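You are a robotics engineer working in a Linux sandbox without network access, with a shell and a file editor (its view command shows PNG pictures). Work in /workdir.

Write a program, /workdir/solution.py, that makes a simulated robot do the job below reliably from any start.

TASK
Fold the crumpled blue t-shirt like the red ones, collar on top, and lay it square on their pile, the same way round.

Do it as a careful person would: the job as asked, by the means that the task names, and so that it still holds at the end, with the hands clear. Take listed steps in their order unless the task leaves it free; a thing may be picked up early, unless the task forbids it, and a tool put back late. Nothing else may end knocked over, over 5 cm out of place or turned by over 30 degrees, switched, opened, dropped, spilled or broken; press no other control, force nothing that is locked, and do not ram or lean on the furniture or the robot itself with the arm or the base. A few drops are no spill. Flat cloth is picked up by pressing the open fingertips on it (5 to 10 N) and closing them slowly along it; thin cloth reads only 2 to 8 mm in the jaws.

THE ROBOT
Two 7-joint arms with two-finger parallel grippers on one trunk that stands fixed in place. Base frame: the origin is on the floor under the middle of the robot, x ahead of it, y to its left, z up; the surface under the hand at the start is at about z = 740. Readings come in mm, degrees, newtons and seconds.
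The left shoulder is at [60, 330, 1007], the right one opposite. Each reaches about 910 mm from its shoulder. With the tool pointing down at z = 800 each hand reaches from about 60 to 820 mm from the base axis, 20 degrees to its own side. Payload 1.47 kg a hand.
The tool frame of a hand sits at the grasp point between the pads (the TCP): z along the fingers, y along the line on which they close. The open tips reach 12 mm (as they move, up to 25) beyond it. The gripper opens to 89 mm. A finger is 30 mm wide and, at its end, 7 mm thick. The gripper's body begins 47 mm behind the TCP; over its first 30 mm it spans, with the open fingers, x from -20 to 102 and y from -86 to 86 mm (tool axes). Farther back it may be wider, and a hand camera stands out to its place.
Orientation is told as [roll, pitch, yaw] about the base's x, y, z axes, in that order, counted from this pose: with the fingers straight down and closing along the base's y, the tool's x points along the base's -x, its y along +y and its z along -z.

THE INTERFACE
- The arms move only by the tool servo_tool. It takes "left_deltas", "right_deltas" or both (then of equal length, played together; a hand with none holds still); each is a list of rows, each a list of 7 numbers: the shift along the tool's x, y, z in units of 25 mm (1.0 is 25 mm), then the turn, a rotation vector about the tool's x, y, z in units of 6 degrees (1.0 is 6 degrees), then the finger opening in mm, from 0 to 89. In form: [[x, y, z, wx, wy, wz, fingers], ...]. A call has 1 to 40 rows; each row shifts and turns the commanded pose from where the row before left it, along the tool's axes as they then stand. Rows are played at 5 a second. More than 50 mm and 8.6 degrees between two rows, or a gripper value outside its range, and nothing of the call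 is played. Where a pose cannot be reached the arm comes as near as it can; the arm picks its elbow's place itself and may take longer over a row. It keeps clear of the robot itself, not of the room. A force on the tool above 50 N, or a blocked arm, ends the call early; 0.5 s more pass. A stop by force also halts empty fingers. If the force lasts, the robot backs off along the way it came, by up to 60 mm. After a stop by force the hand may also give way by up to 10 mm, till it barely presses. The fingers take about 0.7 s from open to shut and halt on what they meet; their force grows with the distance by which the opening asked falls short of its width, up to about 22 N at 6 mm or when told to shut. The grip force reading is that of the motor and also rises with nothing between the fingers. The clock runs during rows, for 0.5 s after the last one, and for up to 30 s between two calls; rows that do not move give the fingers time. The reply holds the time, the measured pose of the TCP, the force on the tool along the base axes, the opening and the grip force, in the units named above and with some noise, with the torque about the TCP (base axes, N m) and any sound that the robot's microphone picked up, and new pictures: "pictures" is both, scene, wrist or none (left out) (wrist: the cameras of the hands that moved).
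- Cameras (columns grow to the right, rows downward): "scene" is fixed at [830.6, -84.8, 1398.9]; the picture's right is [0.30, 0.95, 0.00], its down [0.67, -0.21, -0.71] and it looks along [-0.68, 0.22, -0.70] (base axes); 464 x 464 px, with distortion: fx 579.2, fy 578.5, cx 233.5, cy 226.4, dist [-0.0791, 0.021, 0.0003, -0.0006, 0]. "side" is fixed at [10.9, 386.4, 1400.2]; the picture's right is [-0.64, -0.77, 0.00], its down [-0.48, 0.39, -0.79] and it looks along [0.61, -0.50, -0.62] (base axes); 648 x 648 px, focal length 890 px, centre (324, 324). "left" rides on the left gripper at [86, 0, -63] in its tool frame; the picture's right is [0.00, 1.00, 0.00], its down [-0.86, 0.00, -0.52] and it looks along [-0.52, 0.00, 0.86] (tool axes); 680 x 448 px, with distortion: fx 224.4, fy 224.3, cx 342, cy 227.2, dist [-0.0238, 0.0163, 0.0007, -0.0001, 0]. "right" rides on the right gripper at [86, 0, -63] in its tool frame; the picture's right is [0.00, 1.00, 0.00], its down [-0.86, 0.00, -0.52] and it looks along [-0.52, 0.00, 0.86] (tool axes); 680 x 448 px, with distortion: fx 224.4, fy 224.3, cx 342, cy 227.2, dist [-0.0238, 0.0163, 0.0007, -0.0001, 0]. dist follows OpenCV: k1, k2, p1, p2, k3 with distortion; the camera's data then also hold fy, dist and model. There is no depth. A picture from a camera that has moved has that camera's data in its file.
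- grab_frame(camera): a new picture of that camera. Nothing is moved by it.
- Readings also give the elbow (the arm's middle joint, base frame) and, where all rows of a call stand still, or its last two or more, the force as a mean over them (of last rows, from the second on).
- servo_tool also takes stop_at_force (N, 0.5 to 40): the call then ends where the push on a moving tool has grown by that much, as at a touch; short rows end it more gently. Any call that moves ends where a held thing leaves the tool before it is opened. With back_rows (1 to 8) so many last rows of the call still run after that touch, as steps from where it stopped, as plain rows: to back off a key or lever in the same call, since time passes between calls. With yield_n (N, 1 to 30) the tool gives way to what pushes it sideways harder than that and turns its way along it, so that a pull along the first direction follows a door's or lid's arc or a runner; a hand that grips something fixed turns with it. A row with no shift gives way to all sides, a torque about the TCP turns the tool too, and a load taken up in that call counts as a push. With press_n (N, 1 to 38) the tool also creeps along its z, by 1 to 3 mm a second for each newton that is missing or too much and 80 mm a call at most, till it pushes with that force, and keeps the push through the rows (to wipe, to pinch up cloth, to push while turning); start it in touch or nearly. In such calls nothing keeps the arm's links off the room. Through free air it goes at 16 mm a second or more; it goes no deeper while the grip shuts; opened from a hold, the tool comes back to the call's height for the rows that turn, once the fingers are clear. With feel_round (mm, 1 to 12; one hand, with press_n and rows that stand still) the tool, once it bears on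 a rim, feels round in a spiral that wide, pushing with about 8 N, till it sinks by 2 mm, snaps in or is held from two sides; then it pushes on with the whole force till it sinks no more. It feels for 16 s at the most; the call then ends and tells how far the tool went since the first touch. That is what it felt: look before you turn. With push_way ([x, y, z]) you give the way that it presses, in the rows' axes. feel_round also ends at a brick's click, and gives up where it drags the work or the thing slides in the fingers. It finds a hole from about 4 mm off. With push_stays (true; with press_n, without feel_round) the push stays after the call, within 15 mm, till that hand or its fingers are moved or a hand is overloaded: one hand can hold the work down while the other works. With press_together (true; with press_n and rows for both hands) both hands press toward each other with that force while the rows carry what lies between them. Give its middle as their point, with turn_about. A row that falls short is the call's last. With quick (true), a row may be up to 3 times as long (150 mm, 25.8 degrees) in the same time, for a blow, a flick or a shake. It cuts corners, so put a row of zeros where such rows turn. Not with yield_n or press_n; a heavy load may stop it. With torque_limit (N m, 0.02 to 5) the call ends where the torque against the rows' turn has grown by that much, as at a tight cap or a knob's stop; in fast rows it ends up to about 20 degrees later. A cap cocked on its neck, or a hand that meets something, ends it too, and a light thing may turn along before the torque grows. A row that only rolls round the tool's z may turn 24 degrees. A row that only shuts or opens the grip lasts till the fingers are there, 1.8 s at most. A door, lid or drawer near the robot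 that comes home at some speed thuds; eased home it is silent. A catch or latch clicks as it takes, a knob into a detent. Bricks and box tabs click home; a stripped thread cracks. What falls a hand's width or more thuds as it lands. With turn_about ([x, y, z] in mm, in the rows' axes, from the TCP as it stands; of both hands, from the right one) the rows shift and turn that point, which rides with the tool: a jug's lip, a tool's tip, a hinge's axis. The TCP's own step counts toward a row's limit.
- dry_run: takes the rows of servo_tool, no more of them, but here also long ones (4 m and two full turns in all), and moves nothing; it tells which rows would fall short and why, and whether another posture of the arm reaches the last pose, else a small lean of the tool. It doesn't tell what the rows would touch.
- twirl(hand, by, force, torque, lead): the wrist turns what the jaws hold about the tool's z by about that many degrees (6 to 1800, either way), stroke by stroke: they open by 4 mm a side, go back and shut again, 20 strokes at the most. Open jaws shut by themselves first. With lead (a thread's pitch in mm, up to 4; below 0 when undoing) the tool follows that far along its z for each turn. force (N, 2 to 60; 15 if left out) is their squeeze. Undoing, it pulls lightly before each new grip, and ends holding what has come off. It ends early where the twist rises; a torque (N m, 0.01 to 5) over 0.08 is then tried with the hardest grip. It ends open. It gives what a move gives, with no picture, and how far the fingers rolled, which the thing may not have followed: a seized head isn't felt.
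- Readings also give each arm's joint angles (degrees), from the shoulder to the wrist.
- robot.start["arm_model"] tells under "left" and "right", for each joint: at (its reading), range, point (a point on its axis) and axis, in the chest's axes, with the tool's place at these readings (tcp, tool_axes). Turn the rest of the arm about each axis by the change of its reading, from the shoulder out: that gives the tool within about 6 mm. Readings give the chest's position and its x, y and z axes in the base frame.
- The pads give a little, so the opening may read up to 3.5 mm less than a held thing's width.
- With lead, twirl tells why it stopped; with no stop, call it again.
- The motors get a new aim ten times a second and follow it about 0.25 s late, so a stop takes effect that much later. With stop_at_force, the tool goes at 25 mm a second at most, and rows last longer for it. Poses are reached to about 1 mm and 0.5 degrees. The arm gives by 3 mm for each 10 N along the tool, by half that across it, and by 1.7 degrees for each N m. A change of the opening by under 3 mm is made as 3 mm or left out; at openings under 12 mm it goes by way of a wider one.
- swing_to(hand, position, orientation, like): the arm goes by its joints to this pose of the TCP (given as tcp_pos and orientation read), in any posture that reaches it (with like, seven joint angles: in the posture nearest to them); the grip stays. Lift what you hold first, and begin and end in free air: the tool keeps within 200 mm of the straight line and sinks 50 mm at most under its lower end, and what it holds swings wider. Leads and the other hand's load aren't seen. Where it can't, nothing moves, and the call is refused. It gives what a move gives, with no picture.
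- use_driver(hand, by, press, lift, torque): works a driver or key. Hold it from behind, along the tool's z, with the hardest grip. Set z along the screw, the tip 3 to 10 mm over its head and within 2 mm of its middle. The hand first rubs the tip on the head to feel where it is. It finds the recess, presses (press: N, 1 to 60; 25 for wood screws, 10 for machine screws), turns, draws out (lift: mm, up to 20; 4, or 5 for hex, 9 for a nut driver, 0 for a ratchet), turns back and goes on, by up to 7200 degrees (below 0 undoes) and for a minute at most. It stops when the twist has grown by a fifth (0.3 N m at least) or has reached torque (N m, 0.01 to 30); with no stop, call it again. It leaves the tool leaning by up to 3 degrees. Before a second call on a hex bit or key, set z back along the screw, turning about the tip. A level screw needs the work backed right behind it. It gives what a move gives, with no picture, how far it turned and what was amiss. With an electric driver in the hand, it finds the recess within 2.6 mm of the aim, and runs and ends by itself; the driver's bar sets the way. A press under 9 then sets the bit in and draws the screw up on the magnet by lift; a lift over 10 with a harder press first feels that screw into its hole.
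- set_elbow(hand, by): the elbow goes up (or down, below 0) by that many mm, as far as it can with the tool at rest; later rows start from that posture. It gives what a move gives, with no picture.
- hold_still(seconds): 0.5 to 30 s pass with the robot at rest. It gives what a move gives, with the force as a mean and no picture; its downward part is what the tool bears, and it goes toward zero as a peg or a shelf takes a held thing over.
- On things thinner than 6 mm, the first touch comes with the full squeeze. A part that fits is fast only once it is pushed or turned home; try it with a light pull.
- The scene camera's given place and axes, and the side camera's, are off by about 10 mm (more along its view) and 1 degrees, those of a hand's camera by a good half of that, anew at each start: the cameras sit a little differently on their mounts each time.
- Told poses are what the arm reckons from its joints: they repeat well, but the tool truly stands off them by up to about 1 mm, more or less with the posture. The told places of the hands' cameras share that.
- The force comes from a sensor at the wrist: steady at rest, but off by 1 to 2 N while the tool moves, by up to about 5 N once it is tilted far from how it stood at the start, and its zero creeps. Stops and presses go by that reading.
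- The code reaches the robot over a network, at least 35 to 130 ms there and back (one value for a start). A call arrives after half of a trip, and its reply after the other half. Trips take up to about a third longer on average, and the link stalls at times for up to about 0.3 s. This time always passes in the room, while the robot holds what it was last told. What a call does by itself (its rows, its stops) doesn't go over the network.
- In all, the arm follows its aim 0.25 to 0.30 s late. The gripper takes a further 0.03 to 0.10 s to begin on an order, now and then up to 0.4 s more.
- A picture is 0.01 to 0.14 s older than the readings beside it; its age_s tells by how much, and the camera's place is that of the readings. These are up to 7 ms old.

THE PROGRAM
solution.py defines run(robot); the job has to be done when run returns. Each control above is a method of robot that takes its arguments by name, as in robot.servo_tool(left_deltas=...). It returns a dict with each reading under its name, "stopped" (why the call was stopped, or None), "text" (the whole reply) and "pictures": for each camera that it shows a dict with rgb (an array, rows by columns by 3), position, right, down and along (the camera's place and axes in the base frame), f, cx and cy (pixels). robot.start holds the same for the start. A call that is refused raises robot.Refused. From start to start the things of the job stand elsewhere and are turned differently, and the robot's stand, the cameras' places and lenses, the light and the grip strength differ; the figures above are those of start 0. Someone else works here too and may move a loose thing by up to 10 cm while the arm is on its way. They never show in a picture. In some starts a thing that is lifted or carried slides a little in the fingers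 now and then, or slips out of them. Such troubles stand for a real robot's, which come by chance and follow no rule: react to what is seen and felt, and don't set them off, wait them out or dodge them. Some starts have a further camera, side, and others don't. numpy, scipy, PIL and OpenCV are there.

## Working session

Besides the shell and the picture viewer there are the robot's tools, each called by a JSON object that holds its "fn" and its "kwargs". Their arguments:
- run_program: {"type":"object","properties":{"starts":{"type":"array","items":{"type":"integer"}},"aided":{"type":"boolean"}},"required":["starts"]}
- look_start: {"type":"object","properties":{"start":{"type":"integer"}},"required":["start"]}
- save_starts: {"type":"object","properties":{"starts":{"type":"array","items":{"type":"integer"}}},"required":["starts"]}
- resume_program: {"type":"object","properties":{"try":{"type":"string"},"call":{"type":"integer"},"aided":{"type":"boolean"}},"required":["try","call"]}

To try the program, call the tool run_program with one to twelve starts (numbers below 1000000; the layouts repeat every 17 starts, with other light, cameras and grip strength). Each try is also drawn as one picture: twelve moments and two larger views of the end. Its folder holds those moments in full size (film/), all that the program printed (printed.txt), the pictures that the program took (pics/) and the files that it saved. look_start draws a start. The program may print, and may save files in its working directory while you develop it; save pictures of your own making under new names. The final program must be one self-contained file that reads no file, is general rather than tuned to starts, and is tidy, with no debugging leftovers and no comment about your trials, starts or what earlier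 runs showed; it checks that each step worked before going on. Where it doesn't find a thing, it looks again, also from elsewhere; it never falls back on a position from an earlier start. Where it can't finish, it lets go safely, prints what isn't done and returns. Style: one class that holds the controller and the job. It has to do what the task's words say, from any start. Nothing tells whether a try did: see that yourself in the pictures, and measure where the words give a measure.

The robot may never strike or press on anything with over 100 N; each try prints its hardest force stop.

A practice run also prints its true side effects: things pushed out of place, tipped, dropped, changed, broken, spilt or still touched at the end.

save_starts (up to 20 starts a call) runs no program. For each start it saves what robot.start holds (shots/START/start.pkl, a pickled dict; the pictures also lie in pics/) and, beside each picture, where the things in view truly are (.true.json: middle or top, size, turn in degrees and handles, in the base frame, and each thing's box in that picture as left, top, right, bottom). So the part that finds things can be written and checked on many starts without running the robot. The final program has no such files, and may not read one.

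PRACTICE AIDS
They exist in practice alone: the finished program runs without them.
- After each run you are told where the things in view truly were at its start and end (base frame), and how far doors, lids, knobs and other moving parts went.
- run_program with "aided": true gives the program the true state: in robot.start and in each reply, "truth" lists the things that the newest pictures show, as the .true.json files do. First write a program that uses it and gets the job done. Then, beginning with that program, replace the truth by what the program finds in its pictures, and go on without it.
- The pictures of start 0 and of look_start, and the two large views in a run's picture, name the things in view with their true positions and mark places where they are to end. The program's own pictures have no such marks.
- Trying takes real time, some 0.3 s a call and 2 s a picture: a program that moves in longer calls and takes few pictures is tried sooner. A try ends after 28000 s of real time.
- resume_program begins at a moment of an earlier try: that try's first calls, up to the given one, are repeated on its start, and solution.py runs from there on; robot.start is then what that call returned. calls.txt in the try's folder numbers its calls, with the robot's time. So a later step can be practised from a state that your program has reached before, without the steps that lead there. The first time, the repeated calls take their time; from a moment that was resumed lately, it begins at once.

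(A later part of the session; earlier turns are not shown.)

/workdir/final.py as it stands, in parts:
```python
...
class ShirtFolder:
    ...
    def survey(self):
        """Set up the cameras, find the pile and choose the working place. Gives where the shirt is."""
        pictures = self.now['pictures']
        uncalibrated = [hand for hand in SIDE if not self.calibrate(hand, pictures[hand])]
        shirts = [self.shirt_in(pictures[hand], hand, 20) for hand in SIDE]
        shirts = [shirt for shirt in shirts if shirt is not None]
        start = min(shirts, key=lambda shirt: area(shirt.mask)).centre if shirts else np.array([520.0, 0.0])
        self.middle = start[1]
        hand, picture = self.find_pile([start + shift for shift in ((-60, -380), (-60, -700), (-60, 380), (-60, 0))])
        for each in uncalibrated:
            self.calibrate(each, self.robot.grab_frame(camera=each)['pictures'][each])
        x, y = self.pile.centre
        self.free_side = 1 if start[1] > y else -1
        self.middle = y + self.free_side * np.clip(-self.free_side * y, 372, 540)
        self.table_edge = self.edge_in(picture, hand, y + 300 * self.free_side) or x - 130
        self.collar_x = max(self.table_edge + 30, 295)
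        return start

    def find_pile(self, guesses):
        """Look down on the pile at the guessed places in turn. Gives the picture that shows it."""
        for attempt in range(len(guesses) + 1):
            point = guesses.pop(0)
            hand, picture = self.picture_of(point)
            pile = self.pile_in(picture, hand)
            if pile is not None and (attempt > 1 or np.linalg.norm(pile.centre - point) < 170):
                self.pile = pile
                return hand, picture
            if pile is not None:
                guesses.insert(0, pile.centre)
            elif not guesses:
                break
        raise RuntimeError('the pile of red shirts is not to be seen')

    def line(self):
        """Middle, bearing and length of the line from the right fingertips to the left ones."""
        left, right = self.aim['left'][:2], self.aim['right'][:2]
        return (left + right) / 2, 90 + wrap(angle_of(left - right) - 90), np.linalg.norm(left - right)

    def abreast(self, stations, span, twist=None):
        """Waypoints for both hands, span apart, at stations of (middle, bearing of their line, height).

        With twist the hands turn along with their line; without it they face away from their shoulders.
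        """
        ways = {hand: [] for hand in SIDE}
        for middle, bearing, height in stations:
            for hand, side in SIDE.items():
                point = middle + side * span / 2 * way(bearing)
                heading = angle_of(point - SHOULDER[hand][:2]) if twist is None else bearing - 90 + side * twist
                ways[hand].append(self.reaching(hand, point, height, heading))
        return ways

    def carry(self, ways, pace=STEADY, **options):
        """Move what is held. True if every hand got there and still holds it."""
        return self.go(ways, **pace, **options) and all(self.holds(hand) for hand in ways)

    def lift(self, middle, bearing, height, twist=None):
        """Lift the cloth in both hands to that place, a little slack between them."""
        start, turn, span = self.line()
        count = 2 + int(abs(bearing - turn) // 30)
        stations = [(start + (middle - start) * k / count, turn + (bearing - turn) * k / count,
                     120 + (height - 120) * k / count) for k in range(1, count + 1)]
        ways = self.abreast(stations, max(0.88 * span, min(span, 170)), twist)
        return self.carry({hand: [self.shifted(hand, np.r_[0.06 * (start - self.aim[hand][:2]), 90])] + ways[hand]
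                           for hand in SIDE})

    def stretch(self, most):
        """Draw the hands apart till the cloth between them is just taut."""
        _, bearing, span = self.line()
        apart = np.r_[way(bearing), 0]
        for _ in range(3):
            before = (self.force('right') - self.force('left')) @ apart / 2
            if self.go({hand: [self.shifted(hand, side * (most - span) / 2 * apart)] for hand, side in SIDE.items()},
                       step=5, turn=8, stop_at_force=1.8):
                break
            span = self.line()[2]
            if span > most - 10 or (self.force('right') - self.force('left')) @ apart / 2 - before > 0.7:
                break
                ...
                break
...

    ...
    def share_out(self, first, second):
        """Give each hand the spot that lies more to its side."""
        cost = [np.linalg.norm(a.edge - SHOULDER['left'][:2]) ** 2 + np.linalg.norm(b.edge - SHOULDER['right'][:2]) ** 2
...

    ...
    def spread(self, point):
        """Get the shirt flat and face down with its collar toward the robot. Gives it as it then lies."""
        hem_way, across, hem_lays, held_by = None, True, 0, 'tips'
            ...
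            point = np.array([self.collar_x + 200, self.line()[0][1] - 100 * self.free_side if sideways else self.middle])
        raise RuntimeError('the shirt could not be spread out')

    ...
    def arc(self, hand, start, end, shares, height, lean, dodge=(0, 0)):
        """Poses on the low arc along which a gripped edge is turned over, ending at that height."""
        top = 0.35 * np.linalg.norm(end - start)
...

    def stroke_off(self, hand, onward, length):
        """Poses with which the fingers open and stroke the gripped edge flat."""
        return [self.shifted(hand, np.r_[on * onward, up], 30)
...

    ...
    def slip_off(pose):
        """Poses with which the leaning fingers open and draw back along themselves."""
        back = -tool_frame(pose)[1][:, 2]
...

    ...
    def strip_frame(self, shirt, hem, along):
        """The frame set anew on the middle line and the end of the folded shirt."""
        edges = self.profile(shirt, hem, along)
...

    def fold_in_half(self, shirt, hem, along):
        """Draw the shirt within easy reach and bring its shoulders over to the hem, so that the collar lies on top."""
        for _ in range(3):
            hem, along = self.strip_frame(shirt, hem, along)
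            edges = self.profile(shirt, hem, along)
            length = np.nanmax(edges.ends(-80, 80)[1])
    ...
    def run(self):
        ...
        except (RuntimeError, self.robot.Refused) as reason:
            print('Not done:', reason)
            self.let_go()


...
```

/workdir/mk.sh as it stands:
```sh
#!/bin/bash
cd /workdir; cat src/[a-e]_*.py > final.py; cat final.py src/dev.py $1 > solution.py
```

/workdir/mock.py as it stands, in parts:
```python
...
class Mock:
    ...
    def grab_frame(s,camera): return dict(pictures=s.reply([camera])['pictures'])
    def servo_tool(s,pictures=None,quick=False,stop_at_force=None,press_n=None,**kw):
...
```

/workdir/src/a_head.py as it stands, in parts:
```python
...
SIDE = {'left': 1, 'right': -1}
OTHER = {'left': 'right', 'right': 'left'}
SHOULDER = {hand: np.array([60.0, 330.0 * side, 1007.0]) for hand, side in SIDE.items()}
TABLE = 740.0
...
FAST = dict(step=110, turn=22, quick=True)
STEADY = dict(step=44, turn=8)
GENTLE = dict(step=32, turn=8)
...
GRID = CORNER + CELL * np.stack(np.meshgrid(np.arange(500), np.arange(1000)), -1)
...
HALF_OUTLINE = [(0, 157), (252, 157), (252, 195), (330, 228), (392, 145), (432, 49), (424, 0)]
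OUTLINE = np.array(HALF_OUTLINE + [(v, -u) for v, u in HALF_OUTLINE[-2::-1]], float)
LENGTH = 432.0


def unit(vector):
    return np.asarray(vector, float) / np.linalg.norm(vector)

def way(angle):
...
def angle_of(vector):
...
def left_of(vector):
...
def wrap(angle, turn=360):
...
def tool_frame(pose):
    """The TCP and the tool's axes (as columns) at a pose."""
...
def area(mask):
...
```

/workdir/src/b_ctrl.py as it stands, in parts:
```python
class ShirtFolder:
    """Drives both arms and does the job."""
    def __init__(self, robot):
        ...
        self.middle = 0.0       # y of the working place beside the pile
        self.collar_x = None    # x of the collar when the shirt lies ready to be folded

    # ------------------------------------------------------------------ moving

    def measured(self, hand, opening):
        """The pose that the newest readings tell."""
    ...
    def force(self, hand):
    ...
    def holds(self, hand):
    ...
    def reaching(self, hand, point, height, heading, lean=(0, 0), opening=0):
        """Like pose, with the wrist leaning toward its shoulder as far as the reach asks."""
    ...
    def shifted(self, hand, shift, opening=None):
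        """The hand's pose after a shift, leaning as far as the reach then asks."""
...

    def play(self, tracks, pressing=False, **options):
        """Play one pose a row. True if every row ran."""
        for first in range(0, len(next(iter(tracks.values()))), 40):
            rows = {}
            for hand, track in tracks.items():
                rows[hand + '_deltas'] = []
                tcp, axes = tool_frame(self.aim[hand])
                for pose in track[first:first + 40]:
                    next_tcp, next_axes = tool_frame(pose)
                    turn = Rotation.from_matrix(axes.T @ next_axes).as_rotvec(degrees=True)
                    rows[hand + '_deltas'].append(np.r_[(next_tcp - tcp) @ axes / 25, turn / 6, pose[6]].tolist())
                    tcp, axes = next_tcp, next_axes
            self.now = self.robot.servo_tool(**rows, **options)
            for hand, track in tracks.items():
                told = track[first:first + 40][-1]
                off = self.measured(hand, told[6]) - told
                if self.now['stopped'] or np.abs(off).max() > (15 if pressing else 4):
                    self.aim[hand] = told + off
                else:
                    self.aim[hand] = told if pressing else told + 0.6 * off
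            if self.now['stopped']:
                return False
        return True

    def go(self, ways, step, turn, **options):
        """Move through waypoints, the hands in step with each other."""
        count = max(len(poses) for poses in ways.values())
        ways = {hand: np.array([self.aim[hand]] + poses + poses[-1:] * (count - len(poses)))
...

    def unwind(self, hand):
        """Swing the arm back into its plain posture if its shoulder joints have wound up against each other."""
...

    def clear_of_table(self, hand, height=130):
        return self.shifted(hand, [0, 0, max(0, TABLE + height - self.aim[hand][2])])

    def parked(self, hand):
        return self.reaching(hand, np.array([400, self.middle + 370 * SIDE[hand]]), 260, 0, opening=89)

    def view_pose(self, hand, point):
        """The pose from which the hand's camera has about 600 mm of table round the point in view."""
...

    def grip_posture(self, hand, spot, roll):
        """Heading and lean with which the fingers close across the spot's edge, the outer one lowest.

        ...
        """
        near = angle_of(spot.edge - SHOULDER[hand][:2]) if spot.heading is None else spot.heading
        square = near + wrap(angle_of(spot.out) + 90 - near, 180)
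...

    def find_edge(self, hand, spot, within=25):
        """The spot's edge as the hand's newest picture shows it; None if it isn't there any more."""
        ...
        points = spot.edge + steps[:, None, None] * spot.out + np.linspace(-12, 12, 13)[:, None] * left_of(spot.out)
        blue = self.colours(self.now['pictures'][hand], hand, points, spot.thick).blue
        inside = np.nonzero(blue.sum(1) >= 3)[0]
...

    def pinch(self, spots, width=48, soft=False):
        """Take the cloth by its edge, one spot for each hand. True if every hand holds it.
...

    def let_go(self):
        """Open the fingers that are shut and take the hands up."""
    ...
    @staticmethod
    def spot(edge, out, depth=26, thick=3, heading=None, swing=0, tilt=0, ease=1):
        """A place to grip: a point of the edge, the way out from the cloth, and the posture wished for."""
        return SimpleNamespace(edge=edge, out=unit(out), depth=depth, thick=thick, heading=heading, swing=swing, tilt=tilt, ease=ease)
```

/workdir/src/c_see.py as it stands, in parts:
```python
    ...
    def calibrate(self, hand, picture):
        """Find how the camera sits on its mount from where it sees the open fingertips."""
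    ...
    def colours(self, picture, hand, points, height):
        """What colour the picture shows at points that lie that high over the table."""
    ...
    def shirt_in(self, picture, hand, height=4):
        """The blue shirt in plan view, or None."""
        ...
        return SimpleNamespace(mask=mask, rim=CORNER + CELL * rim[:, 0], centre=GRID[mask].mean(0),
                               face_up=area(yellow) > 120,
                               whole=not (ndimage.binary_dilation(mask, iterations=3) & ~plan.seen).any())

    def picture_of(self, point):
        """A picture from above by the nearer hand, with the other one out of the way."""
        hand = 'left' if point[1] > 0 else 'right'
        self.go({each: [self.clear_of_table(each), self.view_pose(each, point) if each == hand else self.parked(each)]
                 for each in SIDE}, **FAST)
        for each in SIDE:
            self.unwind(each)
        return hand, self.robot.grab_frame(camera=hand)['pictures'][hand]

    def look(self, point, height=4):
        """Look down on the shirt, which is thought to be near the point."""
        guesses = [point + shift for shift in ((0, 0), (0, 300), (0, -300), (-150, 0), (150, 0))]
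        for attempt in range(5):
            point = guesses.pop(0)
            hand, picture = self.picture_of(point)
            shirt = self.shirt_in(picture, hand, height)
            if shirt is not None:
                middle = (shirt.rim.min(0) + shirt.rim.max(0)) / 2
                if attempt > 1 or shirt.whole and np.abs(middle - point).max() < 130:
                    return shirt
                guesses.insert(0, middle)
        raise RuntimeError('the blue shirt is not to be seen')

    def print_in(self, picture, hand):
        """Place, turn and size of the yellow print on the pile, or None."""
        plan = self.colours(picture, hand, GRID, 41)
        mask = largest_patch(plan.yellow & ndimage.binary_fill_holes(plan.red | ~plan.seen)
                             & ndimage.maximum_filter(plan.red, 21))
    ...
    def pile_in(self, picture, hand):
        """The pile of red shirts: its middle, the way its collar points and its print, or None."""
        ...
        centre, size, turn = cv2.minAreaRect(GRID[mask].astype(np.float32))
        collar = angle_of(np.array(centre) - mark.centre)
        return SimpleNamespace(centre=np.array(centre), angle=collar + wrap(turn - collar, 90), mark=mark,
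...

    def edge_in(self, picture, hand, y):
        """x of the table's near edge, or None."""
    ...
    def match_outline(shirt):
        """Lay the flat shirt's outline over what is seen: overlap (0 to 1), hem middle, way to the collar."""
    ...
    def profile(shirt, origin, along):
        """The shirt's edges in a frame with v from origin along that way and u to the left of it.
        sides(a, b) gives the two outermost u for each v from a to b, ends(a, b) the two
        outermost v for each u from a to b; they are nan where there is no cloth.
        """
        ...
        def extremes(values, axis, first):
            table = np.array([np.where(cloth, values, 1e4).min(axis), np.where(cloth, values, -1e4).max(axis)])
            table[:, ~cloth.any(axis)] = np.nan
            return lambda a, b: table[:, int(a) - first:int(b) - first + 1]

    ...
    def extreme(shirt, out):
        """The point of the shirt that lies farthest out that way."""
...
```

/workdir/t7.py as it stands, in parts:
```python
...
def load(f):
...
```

```bash
cd /workdir; mkdir -p old; cp -r src old/src016; python3 - <<'E'
import re
def sub(f,a,b,n=1):
    s=open(f).read(); assert s.count(a)>=1,(f,a); s=s.replace(a,b) if n==0 else s.replace(a,b,n); open(f,'w').write(s)
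def cut(f,a,b,new):
    s=open(f).read(); i=s.index(a); j=s.index(b,i) if b else len(s); open(f,'w').write(s[:i]+new+s[j:])
A,B,C='src/a_head.py','src/b_ctrl.py','src/c_see.py'
sub(A,"LENGTH = 432.0\n","""LENGTH = 432.0

ATTEMPTS = 4                # times that the shirt is spread and folded, at the most
LAYS = 10                   # times that it is hung and laid in one spreading, at the most
""")
sub(A,"""        self.collar_x = None    # x of the collar when the shirt lies ready to be folded
""","""        self.collar_x = None    # x of the collar when the shirt lies ready to be folded
        self.slack = 0          # by how much the checks are eased in later attempts
""")
cut(B,"    def play(","    def go(",'''    def play(self, tracks, pressing=False, **options):
        """Play one pose a row. True if the hands got to the last one."""
        for first in range(0, len(next(iter(tracks.values()))), 40):
            rows = {}
            for hand, track in tracks.items():
                rows[hand + '_deltas'] = []
                tcp, axes = tool_frame(self.aim[hand])
                for pose in track[first:first + 40]:
                    next_tcp, next_axes = tool_frame(pose)
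                    turn = Rotation.from_matrix(axes.T @ next_axes).as_rotvec(degrees=True)
                    rows[hand + '_deltas'].append(np.r_[(next_tcp - tcp) @ axes / 25, turn / 6, pose[6]].tolist())
                    tcp, axes = next_tcp, next_axes
            self.now = self.robot.servo_tool(**rows, **options)
            arrived = not self.now['stopped']
            for hand, track in tracks.items():
                told = track[first:first + 40][-1]
                off = self.measured(hand, told[6]) - told
                if self.now['stopped'] or np.abs(off).max() > (15 if pressing else 4):
                    self.aim[hand] = told + off
                else:
                    self.aim[hand] = told if pressing else told + 0.6 * off
                arrived = arrived and np.abs(off).max() < 20
            if not arrived:
                return False
        return True

''')
cut(B,"    def unwind(","    def clear_of_table(",'''    def unwind(self):
        """Swing an empty arm back into its plain posture if its joints have wound up against each other."""
        joints = {hand: self.now[hand + '_joint angles'] for hand in SIDE}
        wound = [hand for hand in SIDE if max(abs(joints[hand][2]), abs(joints[hand][4])) > 70 or joints[hand][5] < 0]
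        if wound:
            self.go({hand: [self.clear_of_table(hand), self.parked(hand)] for hand in SIDE}, **FAST)
        for hand in wound:
            tcp = tool_frame(self.parked(hand))[0]
            turn = float(-SIDE[hand] * angle_of(tcp - SHOULDER[hand]))
            try:
                self.now = self.robot.swing_to(hand=hand, position=tcp.tolist(), orientation=[0, 0, 180],
                                               like=[turn, -27, 0, 133, 0, 74, turn])
            except self.robot.Refused:
                continue
            self.aim[hand] = self.measured(hand, self.aim[hand][6])

''')
sub(B,'''        return self.reaching(hand, np.array([400, self.middle + 370 * SIDE[hand]]), 260, 0, opening=89)''',
'''        return self.pose(np.array([400, np.clip(self.middle + 370 * SIDE[hand], -620, 620)]), 260, 0, opening=89)''')
cut(B,"    def grip_posture(","        near = angle_of(",'''    def off_pile(self, points):
        """How far points lie outside the pile's outline; below 0 inside it."""
        along = way(self.pile.angle)
        local = np.abs((points - self.pile.centre) @ np.array([along, left_of(along)]).T)
        return (local - [self.pile.length / 2 + 6, self.pile.width / 2 + 6]).max(-1)

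    def grip_posture(self, hand, spot, roll=4):
        """Heading and lean with which the fingers close across the spot's edge, the outer one lowest; or None.

        The hand tilts about its closing line where the spot is far; if that is not
        enough, the closing line gives way.
        """
        if self.off_pile(spot.edge + np.outer([28, -spot.depth], spot.out)).min() < 0:
            return None
''')
cut(B,"    def pinch(","    def let_go(",'''    def pinch(self, spots, width=48):
        """Take the cloth by its edge, one spot for each hand. True if every hand holds it.

        The inner finger pins the cloth at the spot's depth while the outer one slides in
        along the table and turns the edge up.
        """
        postures = {hand: self.grip_posture(hand, spot, np.degrees(spot.thick / width)) for hand, spot in spots.items()}
        if None in postures.values():
            return False

        def at(hand, opening, height):
            spot, (heading, lean) = spots[hand], postures[hand]
            axes = tool_frame(self.pose(spot.edge, 0, heading, lean))[1]
            outward = axes[:, 1] * np.sign(axes[:2, 1] @ spot.out)
            point = spot.edge - spot.depth * spot.out + outward[:2] * opening / 2
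            point = point + axes[:2, 0] * np.clip(56 * axes[2, 0], -14, 14)
            return self.pose(point, height + abs(outward[2]) * opening / 2, heading, lean, opening)

        self.unwind()
        ways = {}
        for hand in SIDE:
            if hand in spots:
                hover = at(hand, width, 75)
                beside = self.reaching(hand, hover[:2] + [0, 70 * SIDE[hand]], 145, hover[3], hover[4:6], width)
                ways[hand] = [self.clear_of_table(hand), beside, hover]
            else:
                ways[hand] = [self.clear_of_table(hand), self.parked(hand)]
        if not self.go(ways, **FAST, pictures='wrist'):
            return False
        for hand, spot in spots.items():
            edge = self.find_edge(hand, spot)
            if edge is None:
                return False
            overhang = self.table_edge + 4 - (edge + (width - spot.depth) * spot.out)[0]
            spot.edge = edge + [max(overhang, 0), 0]

        idle = {hand: self.force(hand)[2] for hand in spots}
        low = {hand: -1.5 for hand in spots}
        tracks = {hand: [at(hand, width, height) for height in (50, 24, 8, 1, -1.5, -1.5)] for hand in spots}
        for _ in range(5):
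            if not self.play(tracks, pressing=True):
                return False
            light = [hand for hand in spots if self.force(hand)[2] - idle[hand] < 3]
            if not light:
                break
            for hand in light:
                low[hand] -= 1.2
            tracks = {hand: [at(hand, width, low[hand])] for hand in spots}
        shares = np.r_[np.linspace(1, 0, 5), 0]
        tracks = {hand: [np.r_[at(hand, width * ahead, low[hand] + (1 - ahead) ** 2 * spot.ease)[:6], width * share]
                         for share, ahead in zip(shares, np.r_[shares[1:], 0])] for hand, spot in spots.items()}
        return self.play(tracks, pressing=True) and all(self.holds(hand) for hand in spots)

    def grab(self, hand, point):
        """Feel down onto the cloth at the point and pinch up what lies there. True if the hand holds it."""
        def at(height):
            return self.reaching(hand, point, height, angle_of(point - SHOULDER[hand][:2]), opening=56)

        self.unwind()
        other = OTHER[hand]
        if not self.go({hand: [self.clear_of_table(hand, 170), at(170), at(100)],
                        other: [self.clear_of_table(other), self.parked(other)]}, **FAST):
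            return False
        self.go({hand: [at(-8)]}, step=10, turn=8, stop_at_force=4)
        self.play({hand: [np.r_[self.aim[hand][:6], opening] for opening in (56, 56, 48, 40, 32, 24, 16, 0, 0)]}, press_n=8)
        return self.holds(hand)

''')
cut(B,"    def spot(",None,'''    def spot(edge, out, depth=26, thick=3, heading=None, swing=0, tilt=0, ease=1):
        """A place to grip: a point of the edge, the way out from the cloth, and the posture wished for.

        The inner finger is set down depth inside the edge, and the hand rises by ease as it shuts.
        """
        return SimpleNamespace(edge=edge, out=unit(out), depth=depth, thick=thick,
                               heading=heading, swing=swing, tilt=tilt, ease=ease)

''')
cut(C,"    def picture_of(","    def print_in(",'''    def picture_of(self, point):
        """A picture from above by the nearer hand, with the other one out of the way."""
        hand = 'left' if point[1] > 0 else 'right'
        for _ in range(3):
            self.unwind()
            if self.go({each: [self.clear_of_table(each), self.view_pose(each, point) if each == hand else self.parked(each)]
                        for each in SIDE}, **FAST):
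                break
        return self.robot.grab_frame(camera=hand)['pictures'][hand], hand

    def look(self, point, height=4):
        """Look down on the shirt, which is thought to be near the point."""
        guesses = [point + shift for shift in ((0, 0), (0, 300), (0, -300), (-150, 0), (150, 0))]
        for attempt in range(5):
            point = guesses.pop(0)
            picture, hand = self.picture_of(point)
            if self.follow_pile(picture, hand, 35):
                self.choose_place()
            shirt = self.shirt_in(picture, hand, height)
            if shirt is not None:
                middle = (shirt.rim.min(0) + shirt.rim.max(0)) / 2
                if attempt > 1 or shirt.whole and np.abs(middle - point).max() < 130:
                    return shirt
                guesses.insert(0, middle)
        raise RuntimeError('the blue shirt is not to be seen')

''')
sub(C,'''                               face_up=area(yellow) > 120,
''','''                               face_up=area(yellow) > 120, mark=GRID[yellow].mean(0) if yellow.any() else None,
''')
cut(C,"        collar = angle_of(np.array(centre)","    def edge_in(",'''        offset = np.array(centre) - mark.centre
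        angle = angle_of(offset) + wrap(turn - angle_of(offset), 90)
        return SimpleNamespace(centre=mark.centre + (offset @ way(angle)) * way(angle), angle=angle, mark=mark,
                               length=max(size), width=min(size))

    def follow_pile(self, picture, hand, least):
        """Take note if the picture shows that the pile's print has moved by more than least. True if so."""
        mark, pile = self.print_in(picture, hand), self.pile
        if mark is None or mark.area < 0.85 * pile.mark.area or np.linalg.norm(mark.centre - pile.mark.centre) < least:
            return False
        pile.angle += wrap(mark.angle - pile.mark.angle, 180)
        pile.centre = mark.centre + np.linalg.norm(pile.centre - pile.mark.centre) * way(pile.angle)
        pile.mark = mark
        return True

''')
sub(C,"they are nan where there is no cloth","they are 0 where there is no cloth")
sub(C,'''            table = np.array([np.where(cloth, values, 1e4).min(axis), np.where(cloth, values, -1e4).max(axis)])
            table[:, ~cloth.any(axis)] = np.nan
''','''            table = np.array([np.where(cloth, values, 1e4).min(axis), np.where(cloth, values, -1e4).max(axis)])
            table[:, ~cloth.any(axis)] = 0
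''')
E
cat > src/d_spread.py <<'E'
    # ------------------------------------------------------------------ spreading out

    def survey(self):
        """Set up the cameras, find the pile and choose the working place. Gives where the shirt is."""
        pictures = self.now['pictures']
        uncalibrated = [hand for hand in SIDE if not self.calibrate(hand, pictures[hand])]
        shirts = [self.shirt_in(pictures[hand], hand, 20) for hand in SIDE]
        shirts = [shirt for shirt in shirts if shirt is not None]
        start = min(shirts, key=lambda shirt: area(shirt.mask)).centre if shirts else np.array([520.0, 0.0])
        self.middle = start[1]
        picture, hand = self.find_pile([start + shift for shift in ((-60, -380), (-60, -700), (-60, 380), (-60, 0))])
        for each in uncalibrated:
            self.calibrate(each, self.robot.grab_frame(camera=each)['pictures'][each])
        x, y = self.pile.centre
        self.free_side = 1 if start[1] > y else -1
        self.table_edge = self.edge_in(picture, hand, y + 300 * self.free_side) or x - 130
        self.collar_x = max(self.table_edge + 30, 295)
        self.choose_place()
        return start

    def find_pile(self, guesses):
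        """Look down on the pile at the guessed places in turn. Gives the picture that shows it."""
        for attempt in range(len(guesses) + 1):
            point = guesses.pop(0)
            picture, hand = self.picture_of(point)
            pile = self.pile_in(picture, hand)
            if pile is not None and (attempt > 1 or np.linalg.norm(pile.centre - point) < 170):
                self.pile = pile
                return picture, hand
            if pile is not None:
                guesses.insert(0, pile.centre)
            elif not guesses:
                break
        raise RuntimeError('the pile of red shirts is not to be seen')

    def beside_pile(self, y, least, most):
        """The y nearest to the given one that lies between least and most from the pile's middle, on the free side."""
        return self.pile.centre[1] + self.free_side * np.clip(self.free_side * (y - self.pile.centre[1]), least, most)

    def choose_place(self):
        """Work next to the pile, as nearly between the arms as its place allows."""
        self.middle = self.beside_pile(0, 372, 510)

    def place(self, x=LENGTH / 2):
        """The point of the working place that lies that far beyond the collar."""
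        return np.array([self.collar_x + x, self.middle])

    def line(self):
        """Middle, bearing and length of the line from the right fingertips to the left ones."""
        left, right = self.aim['left'][:2], self.aim['right'][:2]
        return (left + right) / 2, 90 + wrap(angle_of(left - right) - 90), np.linalg.norm(left - right)

    def abreast(self, stations, span, twist=None):
        """Waypoints for both hands, span apart, at stations of (middle, bearing of their line, height).

        With twist the hands turn along with their line; without it they face away from their shoulders.
        """
        ways = {hand: [] for hand in SIDE}
        for middle, bearing, height in stations:
            for hand, side in SIDE.items():
                point = middle + side * span / 2 * way(bearing)
                heading = angle_of(point - SHOULDER[hand][:2]) if twist is None else bearing - 90 + side * twist
                ways[hand].append(self.reaching(hand, point, height, heading))
        return ways

    def carry(self, ways, pace=STEADY, **options):
        """Move what is held. True if every hand got there and still holds it."""
        return self.go(ways, **pace, **options) and all(self.holds(hand) for hand in ways)

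    def lift(self, middle, bearing, height, twist=None):
        """Lift the cloth in both hands to that place, a little slack between them."""
        start, turn, span = self.line()
        count = 2 + int(abs(bearing - turn) // 30)
        stations = [(start + (middle - start) * k / count, turn + (bearing - turn) * k / count,
                     120 + (height - 120) * k / count) for k in range(1, count + 1)]
        ways = self.abreast(stations, max(0.88 * span, min(span, 170)), twist)
        return self.carry({hand: [self.shifted(hand, np.r_[0.06 * (start - self.aim[hand][:2]), 90])] + ways[hand]
                           for hand in SIDE})

    def stretch(self, most):
        """Draw the hands apart till the cloth between them is just taut."""
        _, bearing, span = self.line()
        apart = np.r_[way(bearing), 0]
        for _ in range(3):
            before = (self.force('right') - self.force('left')) @ apart / 2
            if self.go({hand: [self.shifted(hand, side * (most - span) / 2 * apart)] for hand, side in SIDE.items()},
                       step=5, turn=8, stop_at_force=1.8):
                break
            span = self.line()[2]
            if span > most - 10 or (self.force('right') - self.force('left')) @ apart / 2 - before > 0.7:
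                break
            if not all(self.holds(hand) for hand in SIDE):
                break
        return all(self.holds(hand) for hand in SIDE)

    def trail(self, hand):
        """Lift what one hand holds and trail it over the working place."""
        other = OTHER[hand]
        self.go({other: [self.shifted(other, [0, 0, 0], 60)] * 2 + [self.clear_of_table(other, 260)]}, **STEADY)
        self.go({other: [self.parked(other)], hand: [self.clear_of_table(hand, 420)]}, **STEADY)
        self.go({hand: [self.reaching(hand, self.place(x), height, angle_of(self.place(x) - SHOULDER[hand][:2]))
                        for x, height in ((330, 450), (300, 380), (30, 25))]}, **STEADY)

    def put_down(self):
        """Lay down whatever hangs from a hand, and let go."""
        hanging = [hand for hand in SIDE if self.holds(hand) and self.aim[hand][2] > TABLE + 70]
        if hanging:
            self.trail(hanging[0])
        self.let_go()

    def fetch(self, shirt):
        """Bring the shirt onto the working place by any part of it that one hand can get at."""
        points = GRID[::4, ::4][ndimage.binary_erosion(shirt.mask, iterations=12)[::4, ::4]]
        points = points[(np.abs(self.off_pile(points) - 25) > 60) & (points[:, 0] > self.table_edge + 30)]
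        for point in points[np.argsort(-np.linalg.norm(points - shirt.centre, axis=1))]:
            hand = 'left' if point[1] > 0 else 'right'
            if np.linalg.norm(point - SHOULDER[hand][:2]) < 800:
                if self.grab(hand, point):
                    self.trail(hand)
                return self.let_go()
        raise RuntimeError('the shirt lies out of reach')

    def lay_by_tips(self, spots, across=False):
        """Hang the shirt from two of its tips and trail it out. Gives the way in which it trails, or None.

        Laid across, its trailing corners end one behind the other, so that either hand can take either one.
        """
        high = self.place(190)
        if not (self.pinch(spots) and self.lift(high, np.clip(self.line()[1], 70, 110), 480) and self.stretch(520)):
            return None
        span, side = self.line()[2] - 16, self.free_side
        across = across and span < 340
        if across:
            x, y = max(self.table_edge + 85, 350) + span / 2, self.beside_pile(30 * side, 215, 520)
            stations = [((high + [x, y - 60 * side]) / 2, 90 + 40 * side, 490)]
            stations += [(np.array([x, y + on * side]), 90 + turn * side, height)
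                         for on, turn, height in ((-60, 80, 490), (40, 80, 420), (160, 78, 280), (280, 66, 140))]
        else:
            stations = [(self.place(x) + [0, 30 * side], 90, height)
                        for x, height in ((370, 460), (330, 350), (170, 210), (0, 140))]
        if not self.carry(self.abreast(stations, span)):
            return None
        self.let_go()
        return np.array([0.0, -side] if across else [1.0, 0.0])

    def lay_by_hem(self, spots):
        """Hang the shirt from its hem's corners and draw it out flat, the hem away from the robot. True if done."""
        if not (self.pinch(spots, 54) and self.lift(self.place(70), 90, 470, -10) and self.stretch(330)):
            return False
        span = min(self.line()[2] - 6, 282)
        path = ((-130, 450), (-130, 365), (-70, 340), (290, 70))
        ways = self.abreast([(self.place(x), 90, height) for x, height in path], span, -10)
        last = self.abreast([(self.place(LENGTH - 30), 90, 12)], span, -45)
        return self.carry({hand: ways[hand] + last[hand] for hand in SIDE}) and self.go(
            {hand: [self.shifted(hand, [out, out * side, up], 30) for out, up in ((0, 0), (3, 0), (22, 0), (34, 70))]
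             for hand, side in SIDE.items()}, **GENTLE)

    def hem_spots(self, shirt, hem_way):
        """Spots at the corners that point that way, shared out so that the shirt will be laid face down; or None."""
        spots = {}
        for hand, side in SIDE.items():
            out = unit(hem_way + side * (-1 if shirt.face_up else 1) * left_of(hem_way))
            spots[hand] = self.spot(self.extreme(shirt, out), out, depth=28)
        line = spots['left'].edge - spots['right'].edge
        bearing = 90 + wrap(angle_of(line) - 90)
        if not (170 < np.linalg.norm(line) < 370 and -20 < bearing < 200):
            return None
        for hand, side in SIDE.items():
            spots[hand].heading = bearing - 90 - 45 * side
        return spots

    @staticmethod
    def share_out(first, second):
        """Give each hand the spot that lies more to its side."""
        cost = [np.linalg.norm(a.edge - SHOULDER['left'][:2]) ** 2 + np.linalg.norm(b.edge - SHOULDER['right'][:2]) ** 2
                for a, b in ((first, second), (second, first))]
        return dict(zip(SIDE, (first, second) if cost[0] < cost[1] else (second, first)))

    def shoulder_spots(self, edges, along, apart):
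        return self.share_out(*(self.spot(edges.at(edges.ends(u - 10, u + 10)[1].max(), u), along, depth=24, ease=4)
                                for u in (-apart / 2, apart / 2)))

    def flank_spots(self, edges, along):
        """Spots at the hem and the sleeve of the side that lies more fully open."""
        breadths = np.abs(edges.sides(0, 340))
        row = int(breadths[:, 30:].mean(1).argmax())
        side = 2 * row - 1
        return self.share_out(*(self.spot(edges.at(v, side * breadths[row, v - 12:v + 13].max()), side * left_of(along), ease=3)
                                for v in (50, 300)))

    def tip_spots(self, shirt, far_apart):
        """Choices of spots at two tips of the shirt: its two ends, or neighbours about a hem's width apart."""
        hull = cv2.approxPolyDP(cv2.convexHull(shirt.rim.astype(np.float32)), 4 if far_apart else 22, True)[:, 0]
        if far_apart or len(hull) < 3:
            pairs = [max(((a, b) for a in hull for b in hull), key=lambda pair: np.linalg.norm(pair[0] - pair[1]))]
        else:
            pairs = sorted(zip(hull, np.roll(hull, 1, 0)), key=lambda pair: abs(np.linalg.norm(pair[0] - pair[1]) - 330))
        for pair in pairs[:3]:
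            outs = [unit(tip - shirt.centre) for tip in pair]
            near = [SimpleNamespace(rim=shirt.rim[np.linalg.norm(shirt.rim - tip, axis=1) < 40]) for tip in pair]
            if np.linalg.norm(pair[0] - pair[1]) > 170:
                yield self.share_out(*(self.spot(self.extreme(part, out), out, ease=2) for part, out in zip(near, outs)))

    def ways_to_lay(self, shirt, trailing, hem_laid):
        """The ways to hang and lay the shirt next, best first, as (how, spots).

        Hanging opens the folds that lie across the pull of its weight, so the shirt is
        taken by the edge opposite to the part that is folded.
        """
        fit = self.match_outline(shirt)
        if fit.overlap > 0.74:
            edges = self.profile(shirt, fit.hem, fit.along)
            if not hem_laid or shirt.face_up or fit.along[0] > -0.9:
                yield 'hem', self.hem_spots(shirt, -fit.along)
            elif np.diff(edges.sides(40, 200), axis=0).min() < 284:
                yield 'along', self.flank_spots(edges, fit.along)
            yield 'across' if shirt.face_up or fit.along[0] > 0 else 'along', self.shoulder_spots(edges, fit.along, 230)
        elif trailing is not None:
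            yield 'hem', self.hem_spots(shirt, trailing)
        bundle = area(shirt.mask) < 60000
        for far_apart in (bundle, not bundle):
            for spots in self.tip_spots(shirt, far_apart):
                yield 'across' if bundle else 'along', spots

    def lies_ready(self, shirt, slack):
        """Whether the shirt lies flat, face down and square on the working place, to within slack."""
        fit = self.match_outline(shirt)
        if shirt.face_up or fit.overlap < 0.84 or fit.along[0] > -0.98 or abs(fit.hem[1] - self.middle) > 70:
            return False
        edges = self.profile(shirt, *self.fold_axis(shirt))
        shortfalls = [284 - np.diff(edges.sides(40, 200), axis=0).min(), 410 - edges.ends(-80, 80).max(),
                      np.abs(edges.ends(-115, 115)[0]).max() - 25, 160 - np.abs(edges.sides(250, 340)).max(1).min()]
        return max(shortfalls) < slack and self.off_pile(shirt.rim).min() > 28

    def spread(self, point):
        """Get the shirt flat and face down with its collar toward the robot. Gives it as it then lies."""
        trailing, hem_lays, hem_laid, failures = None, 0, False, 0
        for _ in range(LAYS + 1):
            shirt = self.look(point)
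            if trailing is None and self.lies_ready(shirt, self.slack + 4 * max(hem_lays - 1, 0)):
                return shirt
            choices = (choice for choice in self.ways_to_lay(shirt, trailing, hem_laid)
                       if choice[1] and all(self.grip_posture(hand, spot) for hand, spot in choice[1].items()))
            how, spots = next(choices, (None, None))
            point = self.place()
            if how is None or failures > 1 or area(shirt.mask & (self.off_pile(GRID) < 0)) > 3000:
                self.fetch(shirt)
                trailing, hem_laid, failures = None, False, 0
                continue
            laid = self.lay_by_hem(spots) if how == 'hem' else self.lay_by_tips(spots, how == 'across')
            if laid is None or laid is False:
                if any(self.aim[hand][6] == 0 and self.aim[hand][2] > TABLE + 40 for hand in SIDE):
                    trailing, hem_laid = None, False
                else:
                    point = shirt.centre
                self.put_down()
                failures += 1
            elif how == 'hem':
                trailing, hem_lays, hem_laid, failures = None, hem_lays + 1, True, 0
            else:
                trailing, hem_laid, failures = laid, False, 0
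                point = np.array([point[0], self.line()[0][1] + 100 * trailing[1]])
        raise RuntimeError('the shirt could not be spread out')

E
cat > src/e_fold.py <<'E'
    # ------------------------------------------------------------------ folding

    def arc(self, hand, start, end, shares, height, lean, dodge=(0, 0)):
        """Poses on the low arc along which a gripped edge is turned over, ending at that height."""
        top = 0.35 * np.linalg.norm(end - start)
        return [self.reaching(hand, start + share * (end - start), top * (4 * share * (1 - share)) ** 0.9 + height * share ** 0.5,
                              self.aim[hand][3], lean + share * np.array(dodge)) for share in shares]

    def stroke_off(self, hand, onward, length):
        """Poses with which the fingers open and stroke the gripped edge flat."""
        return [self.shifted(hand, np.r_[on * onward, up], 30)
                for on, up in ((8, 0), (14, 0), (length - 15, 1), (length, 10), (length, 70))]

    @staticmethod
    def slip_off(pose):
        """Poses with which the leaning fingers open and draw back along themselves."""
        back = -tool_frame(pose)[1][:, 2]
        return [np.r_[pose[:3] + off * back + [0, 0, up], pose[3:6], 26] for off, up in ((2, 4), (6, 6), (35, 6), (60, 25))]

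    def fold_axis(self, shirt):
        """Middle of the flat shirt's hem and the way from there to the middle of its collar."""
        fit = self.match_outline(shirt)
        edges = self.profile(shirt, fit.hem, fit.along)
        waist = edges.at(140, np.median(edges.sides(100, 180).mean(0)))
        top = np.interp(np.abs(np.arange(-120, 121)), *np.array(HALF_OUTLINE[:2:-1]).T[::-1])
        offset = min(range(-35, 36), key=lambda u: np.std(edges.ends(u - 120, u + 120)[1] - top))
        along = unit(edges.at(LENGTH, offset) - waist)
        return waist + along * np.median(self.profile(shirt, waist - 140 * along, along).ends(-90, 90)[0] - 140), along

    def side_spots(self, shirt, flat, hem, along, near, sleeve_first):
        """Spots on the parts of the near hand's side that still stick out, each with the end of its fold.

        The near hand takes the sleeve and the other one the hem; where that is too far, the near hand takes them in turn.
        """
        far, side = OTHER[near], -SIDE[near]
        out = side * left_of(along)
        breadth, whole = (ndimage.maximum_filter1d(side * self.profile(each, hem, along).sides(0, 400)[int(side > 0)], 25)
                          for each in (shirt, flat))

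        def spot_at(v, **posture):
            spot = self.spot(hem + v * along + breadth[v] * out, out, **posture)
            spot.end = hem + v * along + (self.pile.width + BEND + spot.depth - max(breadth[v], whole[v])) * out
            return spot

        spots = {}
        if breadth[270:335].max() > self.pile.width / 2 + 40:
            widest = ndimage.uniform_filter1d(breadth, 30)[270:335] - 0.15 * np.arange(65)
            spots[near] = spot_at(270 + int(widest.argmax()), tilt=16, ease=3)
        if breadth[20:100].max() > self.pile.width / 2 + 30:
            corners = (spot_at(v, swing=-30 * SIDE[far]) for v in range(22, 76, 6))
            corner = next((spot for spot in corners if self.grip_posture(far, spot)), None)
            if corner is not None:
                spots[far] = corner
            elif not (spots and sleeve_first):
                spots[near] = spot_at(ALONE, ease=3)
        return spots

    def turn_in(self, spots, near, height):
        """Turn the spots over onto the shirt's back and slip the fingers out, one hand after the other."""
        if not self.pinch(spots):
            return
        first = OTHER[near] if OTHER[near] in spots else near
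        ways = {}
        for hand, spot in spots.items():
            facing = way(self.aim[hand][3])
            lean = facing * (self.aim[hand][4:6] @ facing)
            dodge = -spot.out * max(0, ONWARD + lean @ spot.out) if hand == first else (-16, 26 * SIDE[hand])
            ways[hand] = self.arc(hand, spot.edge - spot.depth * spot.out, spot.end, (0.15, 0.5, 0.82, 1),
                                  height + 8 if hand != first else height if hand == near else 14, lean, dodge)
        if not (self.carry(ways, GENTLE) and self.go({first: self.slip_off(self.aim[first])}, **STEADY)) or len(spots) == 1:
            return
        aside = self.parked(first) + [0, 50 * SIDE[first], 0, 0, 0, 0, 0]
        self.go({first: [self.shifted(first, [0, 200 * SIDE[first], 110]), aside]}, **FAST)
        laid = self.reaching(near, spots[near].end, height, self.aim[near][3], -ONWARD * spots[near].out - (16, 0))
        if self.carry({near: [laid]}):
            self.go({near: self.slip_off(laid)}, **GENTLE)

    def strip_frame(self, shirt, hem, along):
        """The frame set anew on the middle line and the end of the folded shirt."""
        edges = self.profile(shirt, hem, along)
        first = int(np.median(edges.ends(-55, 55)[0]))
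        middles = edges.sides(first + 20, max(edges.ends(-80, 80)[1].max() - 45, first + 60)).mean(0)
        slope, offset = np.polyfit(first + 20 + np.arange(len(middles)), middles, 1)
        return edges.at(first, offset + slope * first), unit(along + slope * left_of(along))

    def fold_sides(self, flat):
        """Fold both sides over the back. Gives the shirt as it then lies and its frame; None if that went wrong."""
        shirt, (hem, along) = flat, self.fold_axis(flat)
        for near, height in zip(('right', 'left')[::self.free_side], (15, 22)):
            for turn in range(4):
                spots = self.side_spots(shirt, flat, hem, along, near, turn % 2 == ORDER)
                if not spots:
                    break
                self.turn_in(spots, near, height)
                self.put_down()
                shirt = self.look(hem + along * LENGTH / 2, 6)
                if self.lies_ready(shirt, self.slack):
                    flat, (hem, along) = shirt, self.fold_axis(shirt)
        hem, along = self.strip_frame(shirt, hem, along)
        edges = self.profile(shirt, hem, along)
        widths = np.diff(edges.sides(30, 380), axis=0) - self.pile.width
        faults = [widths.max() - 36, -6 - widths.max(), -45 - widths.min(), abs(edges.ends(-80, 80)[1].max() - LENGTH) - 30]
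        return (shirt, hem, along) if max(faults) < self.slack else None

    def fold_in_half(self, shirt, hem, along):
        """Draw the shirt within easy reach and bring its shoulders over to the hem, so that the collar lies on top.

        Gives the middle of the fold and the way from there to the collar; None if that went wrong.
        """
        for _ in range(3):
            edges = self.profile(shirt, hem, along)
            length = edges.ends(-80, 80)[1].max()
            corners = np.median(edges.sides(length - 70, length - 45), 1) + [INSET, -INSET]
            spots = {hand: self.spot(edges.at(edges.ends(u - 12, u + 12)[1].max(), u), along, depth=DEPTH,
                                     heading=90 * SIDE[hand], tilt=-4, ease=4) for hand, u in zip(SIDE, corners)}
            if np.diff(corners)[0] > 120 and self.pinch(spots, DEPTH + 17):
                break
            self.let_go()
            shirt = self.look(hem + along * LENGTH / 2, 8)
            hem, along = self.strip_frame(shirt, hem, along)
        else:
            return None
        draw = max(0, hem[0] - 640)
        top = self.pile.length + 7
        overlap = 2 * top + 30 - length
        starts, ends, ways = {}, {}, {}
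        for hand, spot in spots.items():
            grip = spot.edge - spot.depth * along
            starts[hand] = grip + draw * along
            ends[hand] = starts[hand] + (length - overlap - 8 - 2 * (grip - hem) @ along) * along
            lean = np.array([0, 8 * SIDE[hand]])
            ways[hand] = [self.reaching(hand, point, 16, self.aim[hand][3], lean) for point in (grip, starts[hand])]
            ways[hand] += self.arc(hand, starts[hand], ends[hand], (0.15, 0.4, 0.6), 17, lean)
        if not self.carry(ways, GENTLE, pictures='wrist'):
            return None
        expected = self.spot(hem + draw * along, -along)
        seen = [edge for edge in (self.find_edge(hand, expected, 50) for hand in SIDE) if edge is not None]
        shift = np.mean(seen, 0) - expected.edge if seen else 0
        if not self.carry({hand: self.arc(hand, starts[hand], ends[hand] + shift, (0.82, 1), 17, np.array([0, 8 * side]))
                           for hand, side in SIDE.items()}, GENTLE):
            return None
        self.go({hand: self.stroke_off(hand, -along, 60) for hand in SIDE}, **GENTLE)
        return expected.edge + shift + (top - overlap) * along, -along

    def untidiness(self, shirt, middle, along):
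        """How far the folded shirt's edges and print are from those of a shirt of the pile that lay at middle."""
        if not shirt.face_up:
            return np.inf
        half_length, half_width = self.pile.length / 2 + 4, self.pile.width / 2 + 2
        edges = self.profile(shirt, middle - half_length * along, along)
        sides = np.abs(edges.sides(28, 2 * half_length - 45))
        outline = np.abs((shirt.rim - middle) @ np.array([along, left_of(along)]).T).max(0)
        return max(*(outline - [half_length, half_width]), half_width - np.median(sides, 1).min(),
                   (sides.max(1) - np.median(sides, 1)).max(), half_width - sides.min() - 10,
                   edges.ends(-60, 60)[0].max(), 2 * half_length - edges.ends(-80, 80)[1].max(),
                   abs((shirt.mark - middle) @ left_of(along)))

    # ------------------------------------------------------------------ laying it on the pile

    def push_pile(self, target, lean):
        """Slide the pile sideways over the table with both fingertips of the nearer hand, leaning back from it."""
        hand = 'left' if self.free_side < 0 else 'right'
        ahead = np.array([0, np.sign(target[1] - self.pile.centre[1])])
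        behind = -(self.pile.width / 2 + 21) * ahead

        def at(point, height):
            return self.reaching(hand, point + behind, height, angle_of(-ahead), -lean * ahead, 89)

        self.unwind()
        start = self.pile.centre - 25 * ahead
        if self.go({hand: [self.clear_of_table(hand, 200), at(start, 200), at(start, 110)]}, **FAST):
            self.go({hand: [at(start, 10), at(start, -6)]}, step=20, turn=8, stop_at_force=8)
            if self.aim[hand][2] < TABLE + 10 and self.go({hand: [at(target, -6)]}, step=20, turn=8):
                self.pile.mark.centre = self.pile.mark.centre + target - self.pile.centre
                self.pile.centre = target
        self.go({hand: [self.shifted(hand, np.r_[-20 * ahead, up]) for up in (0, 130)]}, **STEADY)

    def carry_to_pile(self, shirt, fold, along):
        """Carry the folded shirt by its sides near the collar, which keeps the loose ends shut. True if it got there."""
        for _ in range(3):
            edges = self.profile(shirt, fold, along)
            length = edges.ends(-80, 80)[1].max()
            hang = length - 78
            spots = {hand: self.spot(edges.at(hang, side * (side * edges.sides(hang - 12, hang + 12)).max()),
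                                     side * left_of(along), depth=40, thick=15, heading=0, ease=4)
                     for hand, side in SIDE.items()}
            if self.pinch(spots, width=64):
                break
            self.let_go()
            shirt = self.look(shirt.centre, 14)
            fold, along = self.strip_frame(shirt, fold, along)
        else:
            return False
        grips = {hand: (spot.edge - spot.depth * spot.out - fold) @ left_of(along) + 4 * SIDE[hand]
                 for hand, spot in spots.items()}

        def ways(origin, turn, stations, tilt=8):
            return {hand: [self.reaching(hand, origin + v * way(turn) + grips[hand] * left_of(way(turn)), height, turn,
                                         30 * side * left_of(way(turn)) - tilt * way(turn))
                           for v, height in stations] for hand, side in SIDE.items()}

        def target():
            return self.pile.centre + (3 - length / 2) * way(self.pile.angle), self.pile.angle

        if not (self.carry(ways(fold, angle_of(along), [(hang - 10, 60), (hang - 70, 170), (30, 270)]), GENTLE)
                and self.carry(ways(*target(), [(max(-65, 250 - target()[0][0]), 270)], 14), pictures='wrist')):
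            return False
        for hand in SIDE:
            self.follow_pile(self.now['pictures'][hand], hand, 14)
        if not self.carry(ways(*target(), [(-8, hang + 55), (hang / 2, hang / 2 + 52), (hang, 58)]), GENTLE):
            return False
        aside = np.r_[left_of(way(self.pile.angle)), 0]
        return self.go({hand: [self.shifted(hand, side * out * aside + [0, 0, up], 24)
                               for out, up in ((2, 0), (4, 0), (35, 6), (55, 60))] for hand, side in SIDE.items()}, **GENTLE)

    def lies_on_pile(self, slack=0):
        """Whether the shirt lies neat and square on the pile, with hardly any red showing round it."""
        picture, hand = self.picture_of(self.pile.centre)
        shirt = self.shirt_in(picture, hand, 58)
        if shirt is None:
            return False
        bare = self.colours(picture, hand, GRID, 34).red & ~ndimage.maximum_filter(shirt.mask, 27)
        bare &= (self.off_pile(GRID) < 120) & (GRID[..., 0] > self.table_edge + 30)
        return area(bare) < 800 and self.untidiness(shirt, self.pile.centre, way(self.pile.angle)) < 23 + slack

    def lay_on_pile(self, fold, along, last):
        """Lay the folded shirt on the pile if it is neat, or open it again. True if it then lies well there.

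        A pile that is too far for both hands is slid nearer and then back to its place.
        """
        shirt = self.look(fold + along * self.pile.length / 2, 14)
        fold, along = self.strip_frame(shirt, fold, along)
        edges = self.profile(shirt, fold, along)
        middle = edges.at(edges.ends(-80, 80)[1].max() / 2, 0)
        if not last and self.untidiness(shirt, middle, along) > 15 + self.slack:
            self.lay_by_tips(self.shoulder_spots(edges, along, 150))
            return False
        guesses = [(0, 0), (0, 120), (0, -120), (-120, 0)]
        self.find_pile([self.pile.centre + shift for shift in guesses])
        home = self.pile.centre
        too_far = np.linalg.norm(home - SHOULDER['left' if self.free_side > 0 else 'right'][:2]) > 925
        if too_far:
            self.push_pile(np.array([max(home[0] - 45, self.table_edge + 125), middle[1] - 255 * self.free_side]), 0)
            self.find_pile([self.pile.centre + shift for shift in guesses])
        done = self.carry_to_pile(shirt, fold, along)
        self.put_down()
        done = done and self.lies_on_pile()
        if too_far:
            self.push_pile(home, 18)
            if np.linalg.norm(self.pile.centre - home) > 30:
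                raise RuntimeError('the pile could not be slid back to its place')
            done = done and self.lies_on_pile(20)
        return done

    def run(self):
        try:
            point = self.survey()
            for attempt in range(ATTEMPTS):
                self.slack = 2.5 * attempt
                strip = self.fold_sides(self.spread(point))
                folded = strip and self.fold_in_half(*strip)
                if folded and self.lay_on_pile(*folded, last=attempt == ATTEMPTS - 1):
                    return
                self.put_down()
                point = self.place()
            print('Not done: the shirt does not lie neatly folded on the pile')
        except (RuntimeError, self.robot.Refused) as reason:
            print('Not done:', reason)
            self.put_down()


BEND, ONWARD, ALONE, ORDER, INSET, DEPTH = 10, 35, 70, 1, 15, 38


def run(robot):
    ShirtFolder(robot).run()
E
cat > v1.py <<'E'
E
./mk.sh v1.py; cat > t11.py <<'E'
from t7 import *
PILES=[(425,-295),(525,-344),(375,-345),(525,-725),(425,-395),(425,-245),(425,-345),(475,-394),(475,-245),(525,-145),(425,-295),(575,-394),(475,-394),(425,-245),(525,-444),(375,-295),(375,-395)]
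for d in sorted(glob.glob('runs/%s_start*'%sys.argv[1])):
    out=[]
    for f in sorted(glob.glob(d+'/look_*.pkl'))[1:]:
        F,s,pic,hand=load(f); F.slack=0; h=pickle.load(open(f,'rb'))[3]; n=f[-7:-4]
        if h==4:
            if F.lies_ready(s,0): out.append(n+':READY')
            else:
                c=[how+('' if sp and all(F.grip_posture(a,b) for a,b in sp.items()) else '-') for how,sp in F.ways_to_lay(s,np.array([0,-1.]) if len(out)==0 else None,len(out)>0)]
                out.append(n+':'+'/'.join(c[:3]))
        elif h==6 and area(s.mask)<90000:
            hem,al=F.strip_frame(s,s.centre+[215,0],np.array([-1.,0])); e=F.profile(s,hem,al); w=np.diff(e.sides(30,380),axis=0); out.append(n+':strip %.0f-%.0f L%.0f'%(w.min(),w.max(),e.ends(-80,80)[1].max()))
        elif h==14:
            fo,al=F.strip_frame(s,s.centre-[110,0],np.array([1.,0])); e=F.profile(s,fo,al); out.append(n+':pack %.0f'%F.untidiness(s,e.at(e.ends(-80,80)[1].max()/2,0),al))
        elif h>50: s=F.shirt_in(pic,hand,58); out.append(n+':pile %.0f'%F.untidiness(s,np.array(PILES[int(d.split('start')[1])%17],float),way(1)))
    print(d[5:],*out)
E
python3 t11.py '01[46]'
```

```text
Traceback (most recent call last):
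  File "<stdin>", line 12, in <module>
  File "<stdin>", line 3, in sub
AssertionError: ('src/a_head.py', '        self.collar_x = None    # x of the collar when the shirt lies ready to be folded\n')
Traceback (most recent call last):
  File "/workdir/t11.py", line 10, in <module>
    c=[how+('' if sp and all(F.grip_posture(a,b) for a,b in sp.items()) else '-') for how,sp in F.ways_to_lay(s,np.array([0,-1.]) if len(out)==0 else None,len(out)>0)]
                         ~~~^^^^^^^^^^^^^^^^^^^^^^^^^^^^^^^^^^^^^^^^^^^
  File "/workdir/t11.py", line 10, in <genexpr>
    c=[how+('' if sp and all(F.grip_posture(a,b) for a,b in sp.items()) else '-') for how,sp in F.ways_to_lay(s,np.array([0,-1.]) if len(out)==0 else None,len(out)>0)]
                             ~~~~~~~~~~~~~~^^^^^
TypeError: ShirtFolder.grip_posture() missing 1 required positional argument: 'roll'
```

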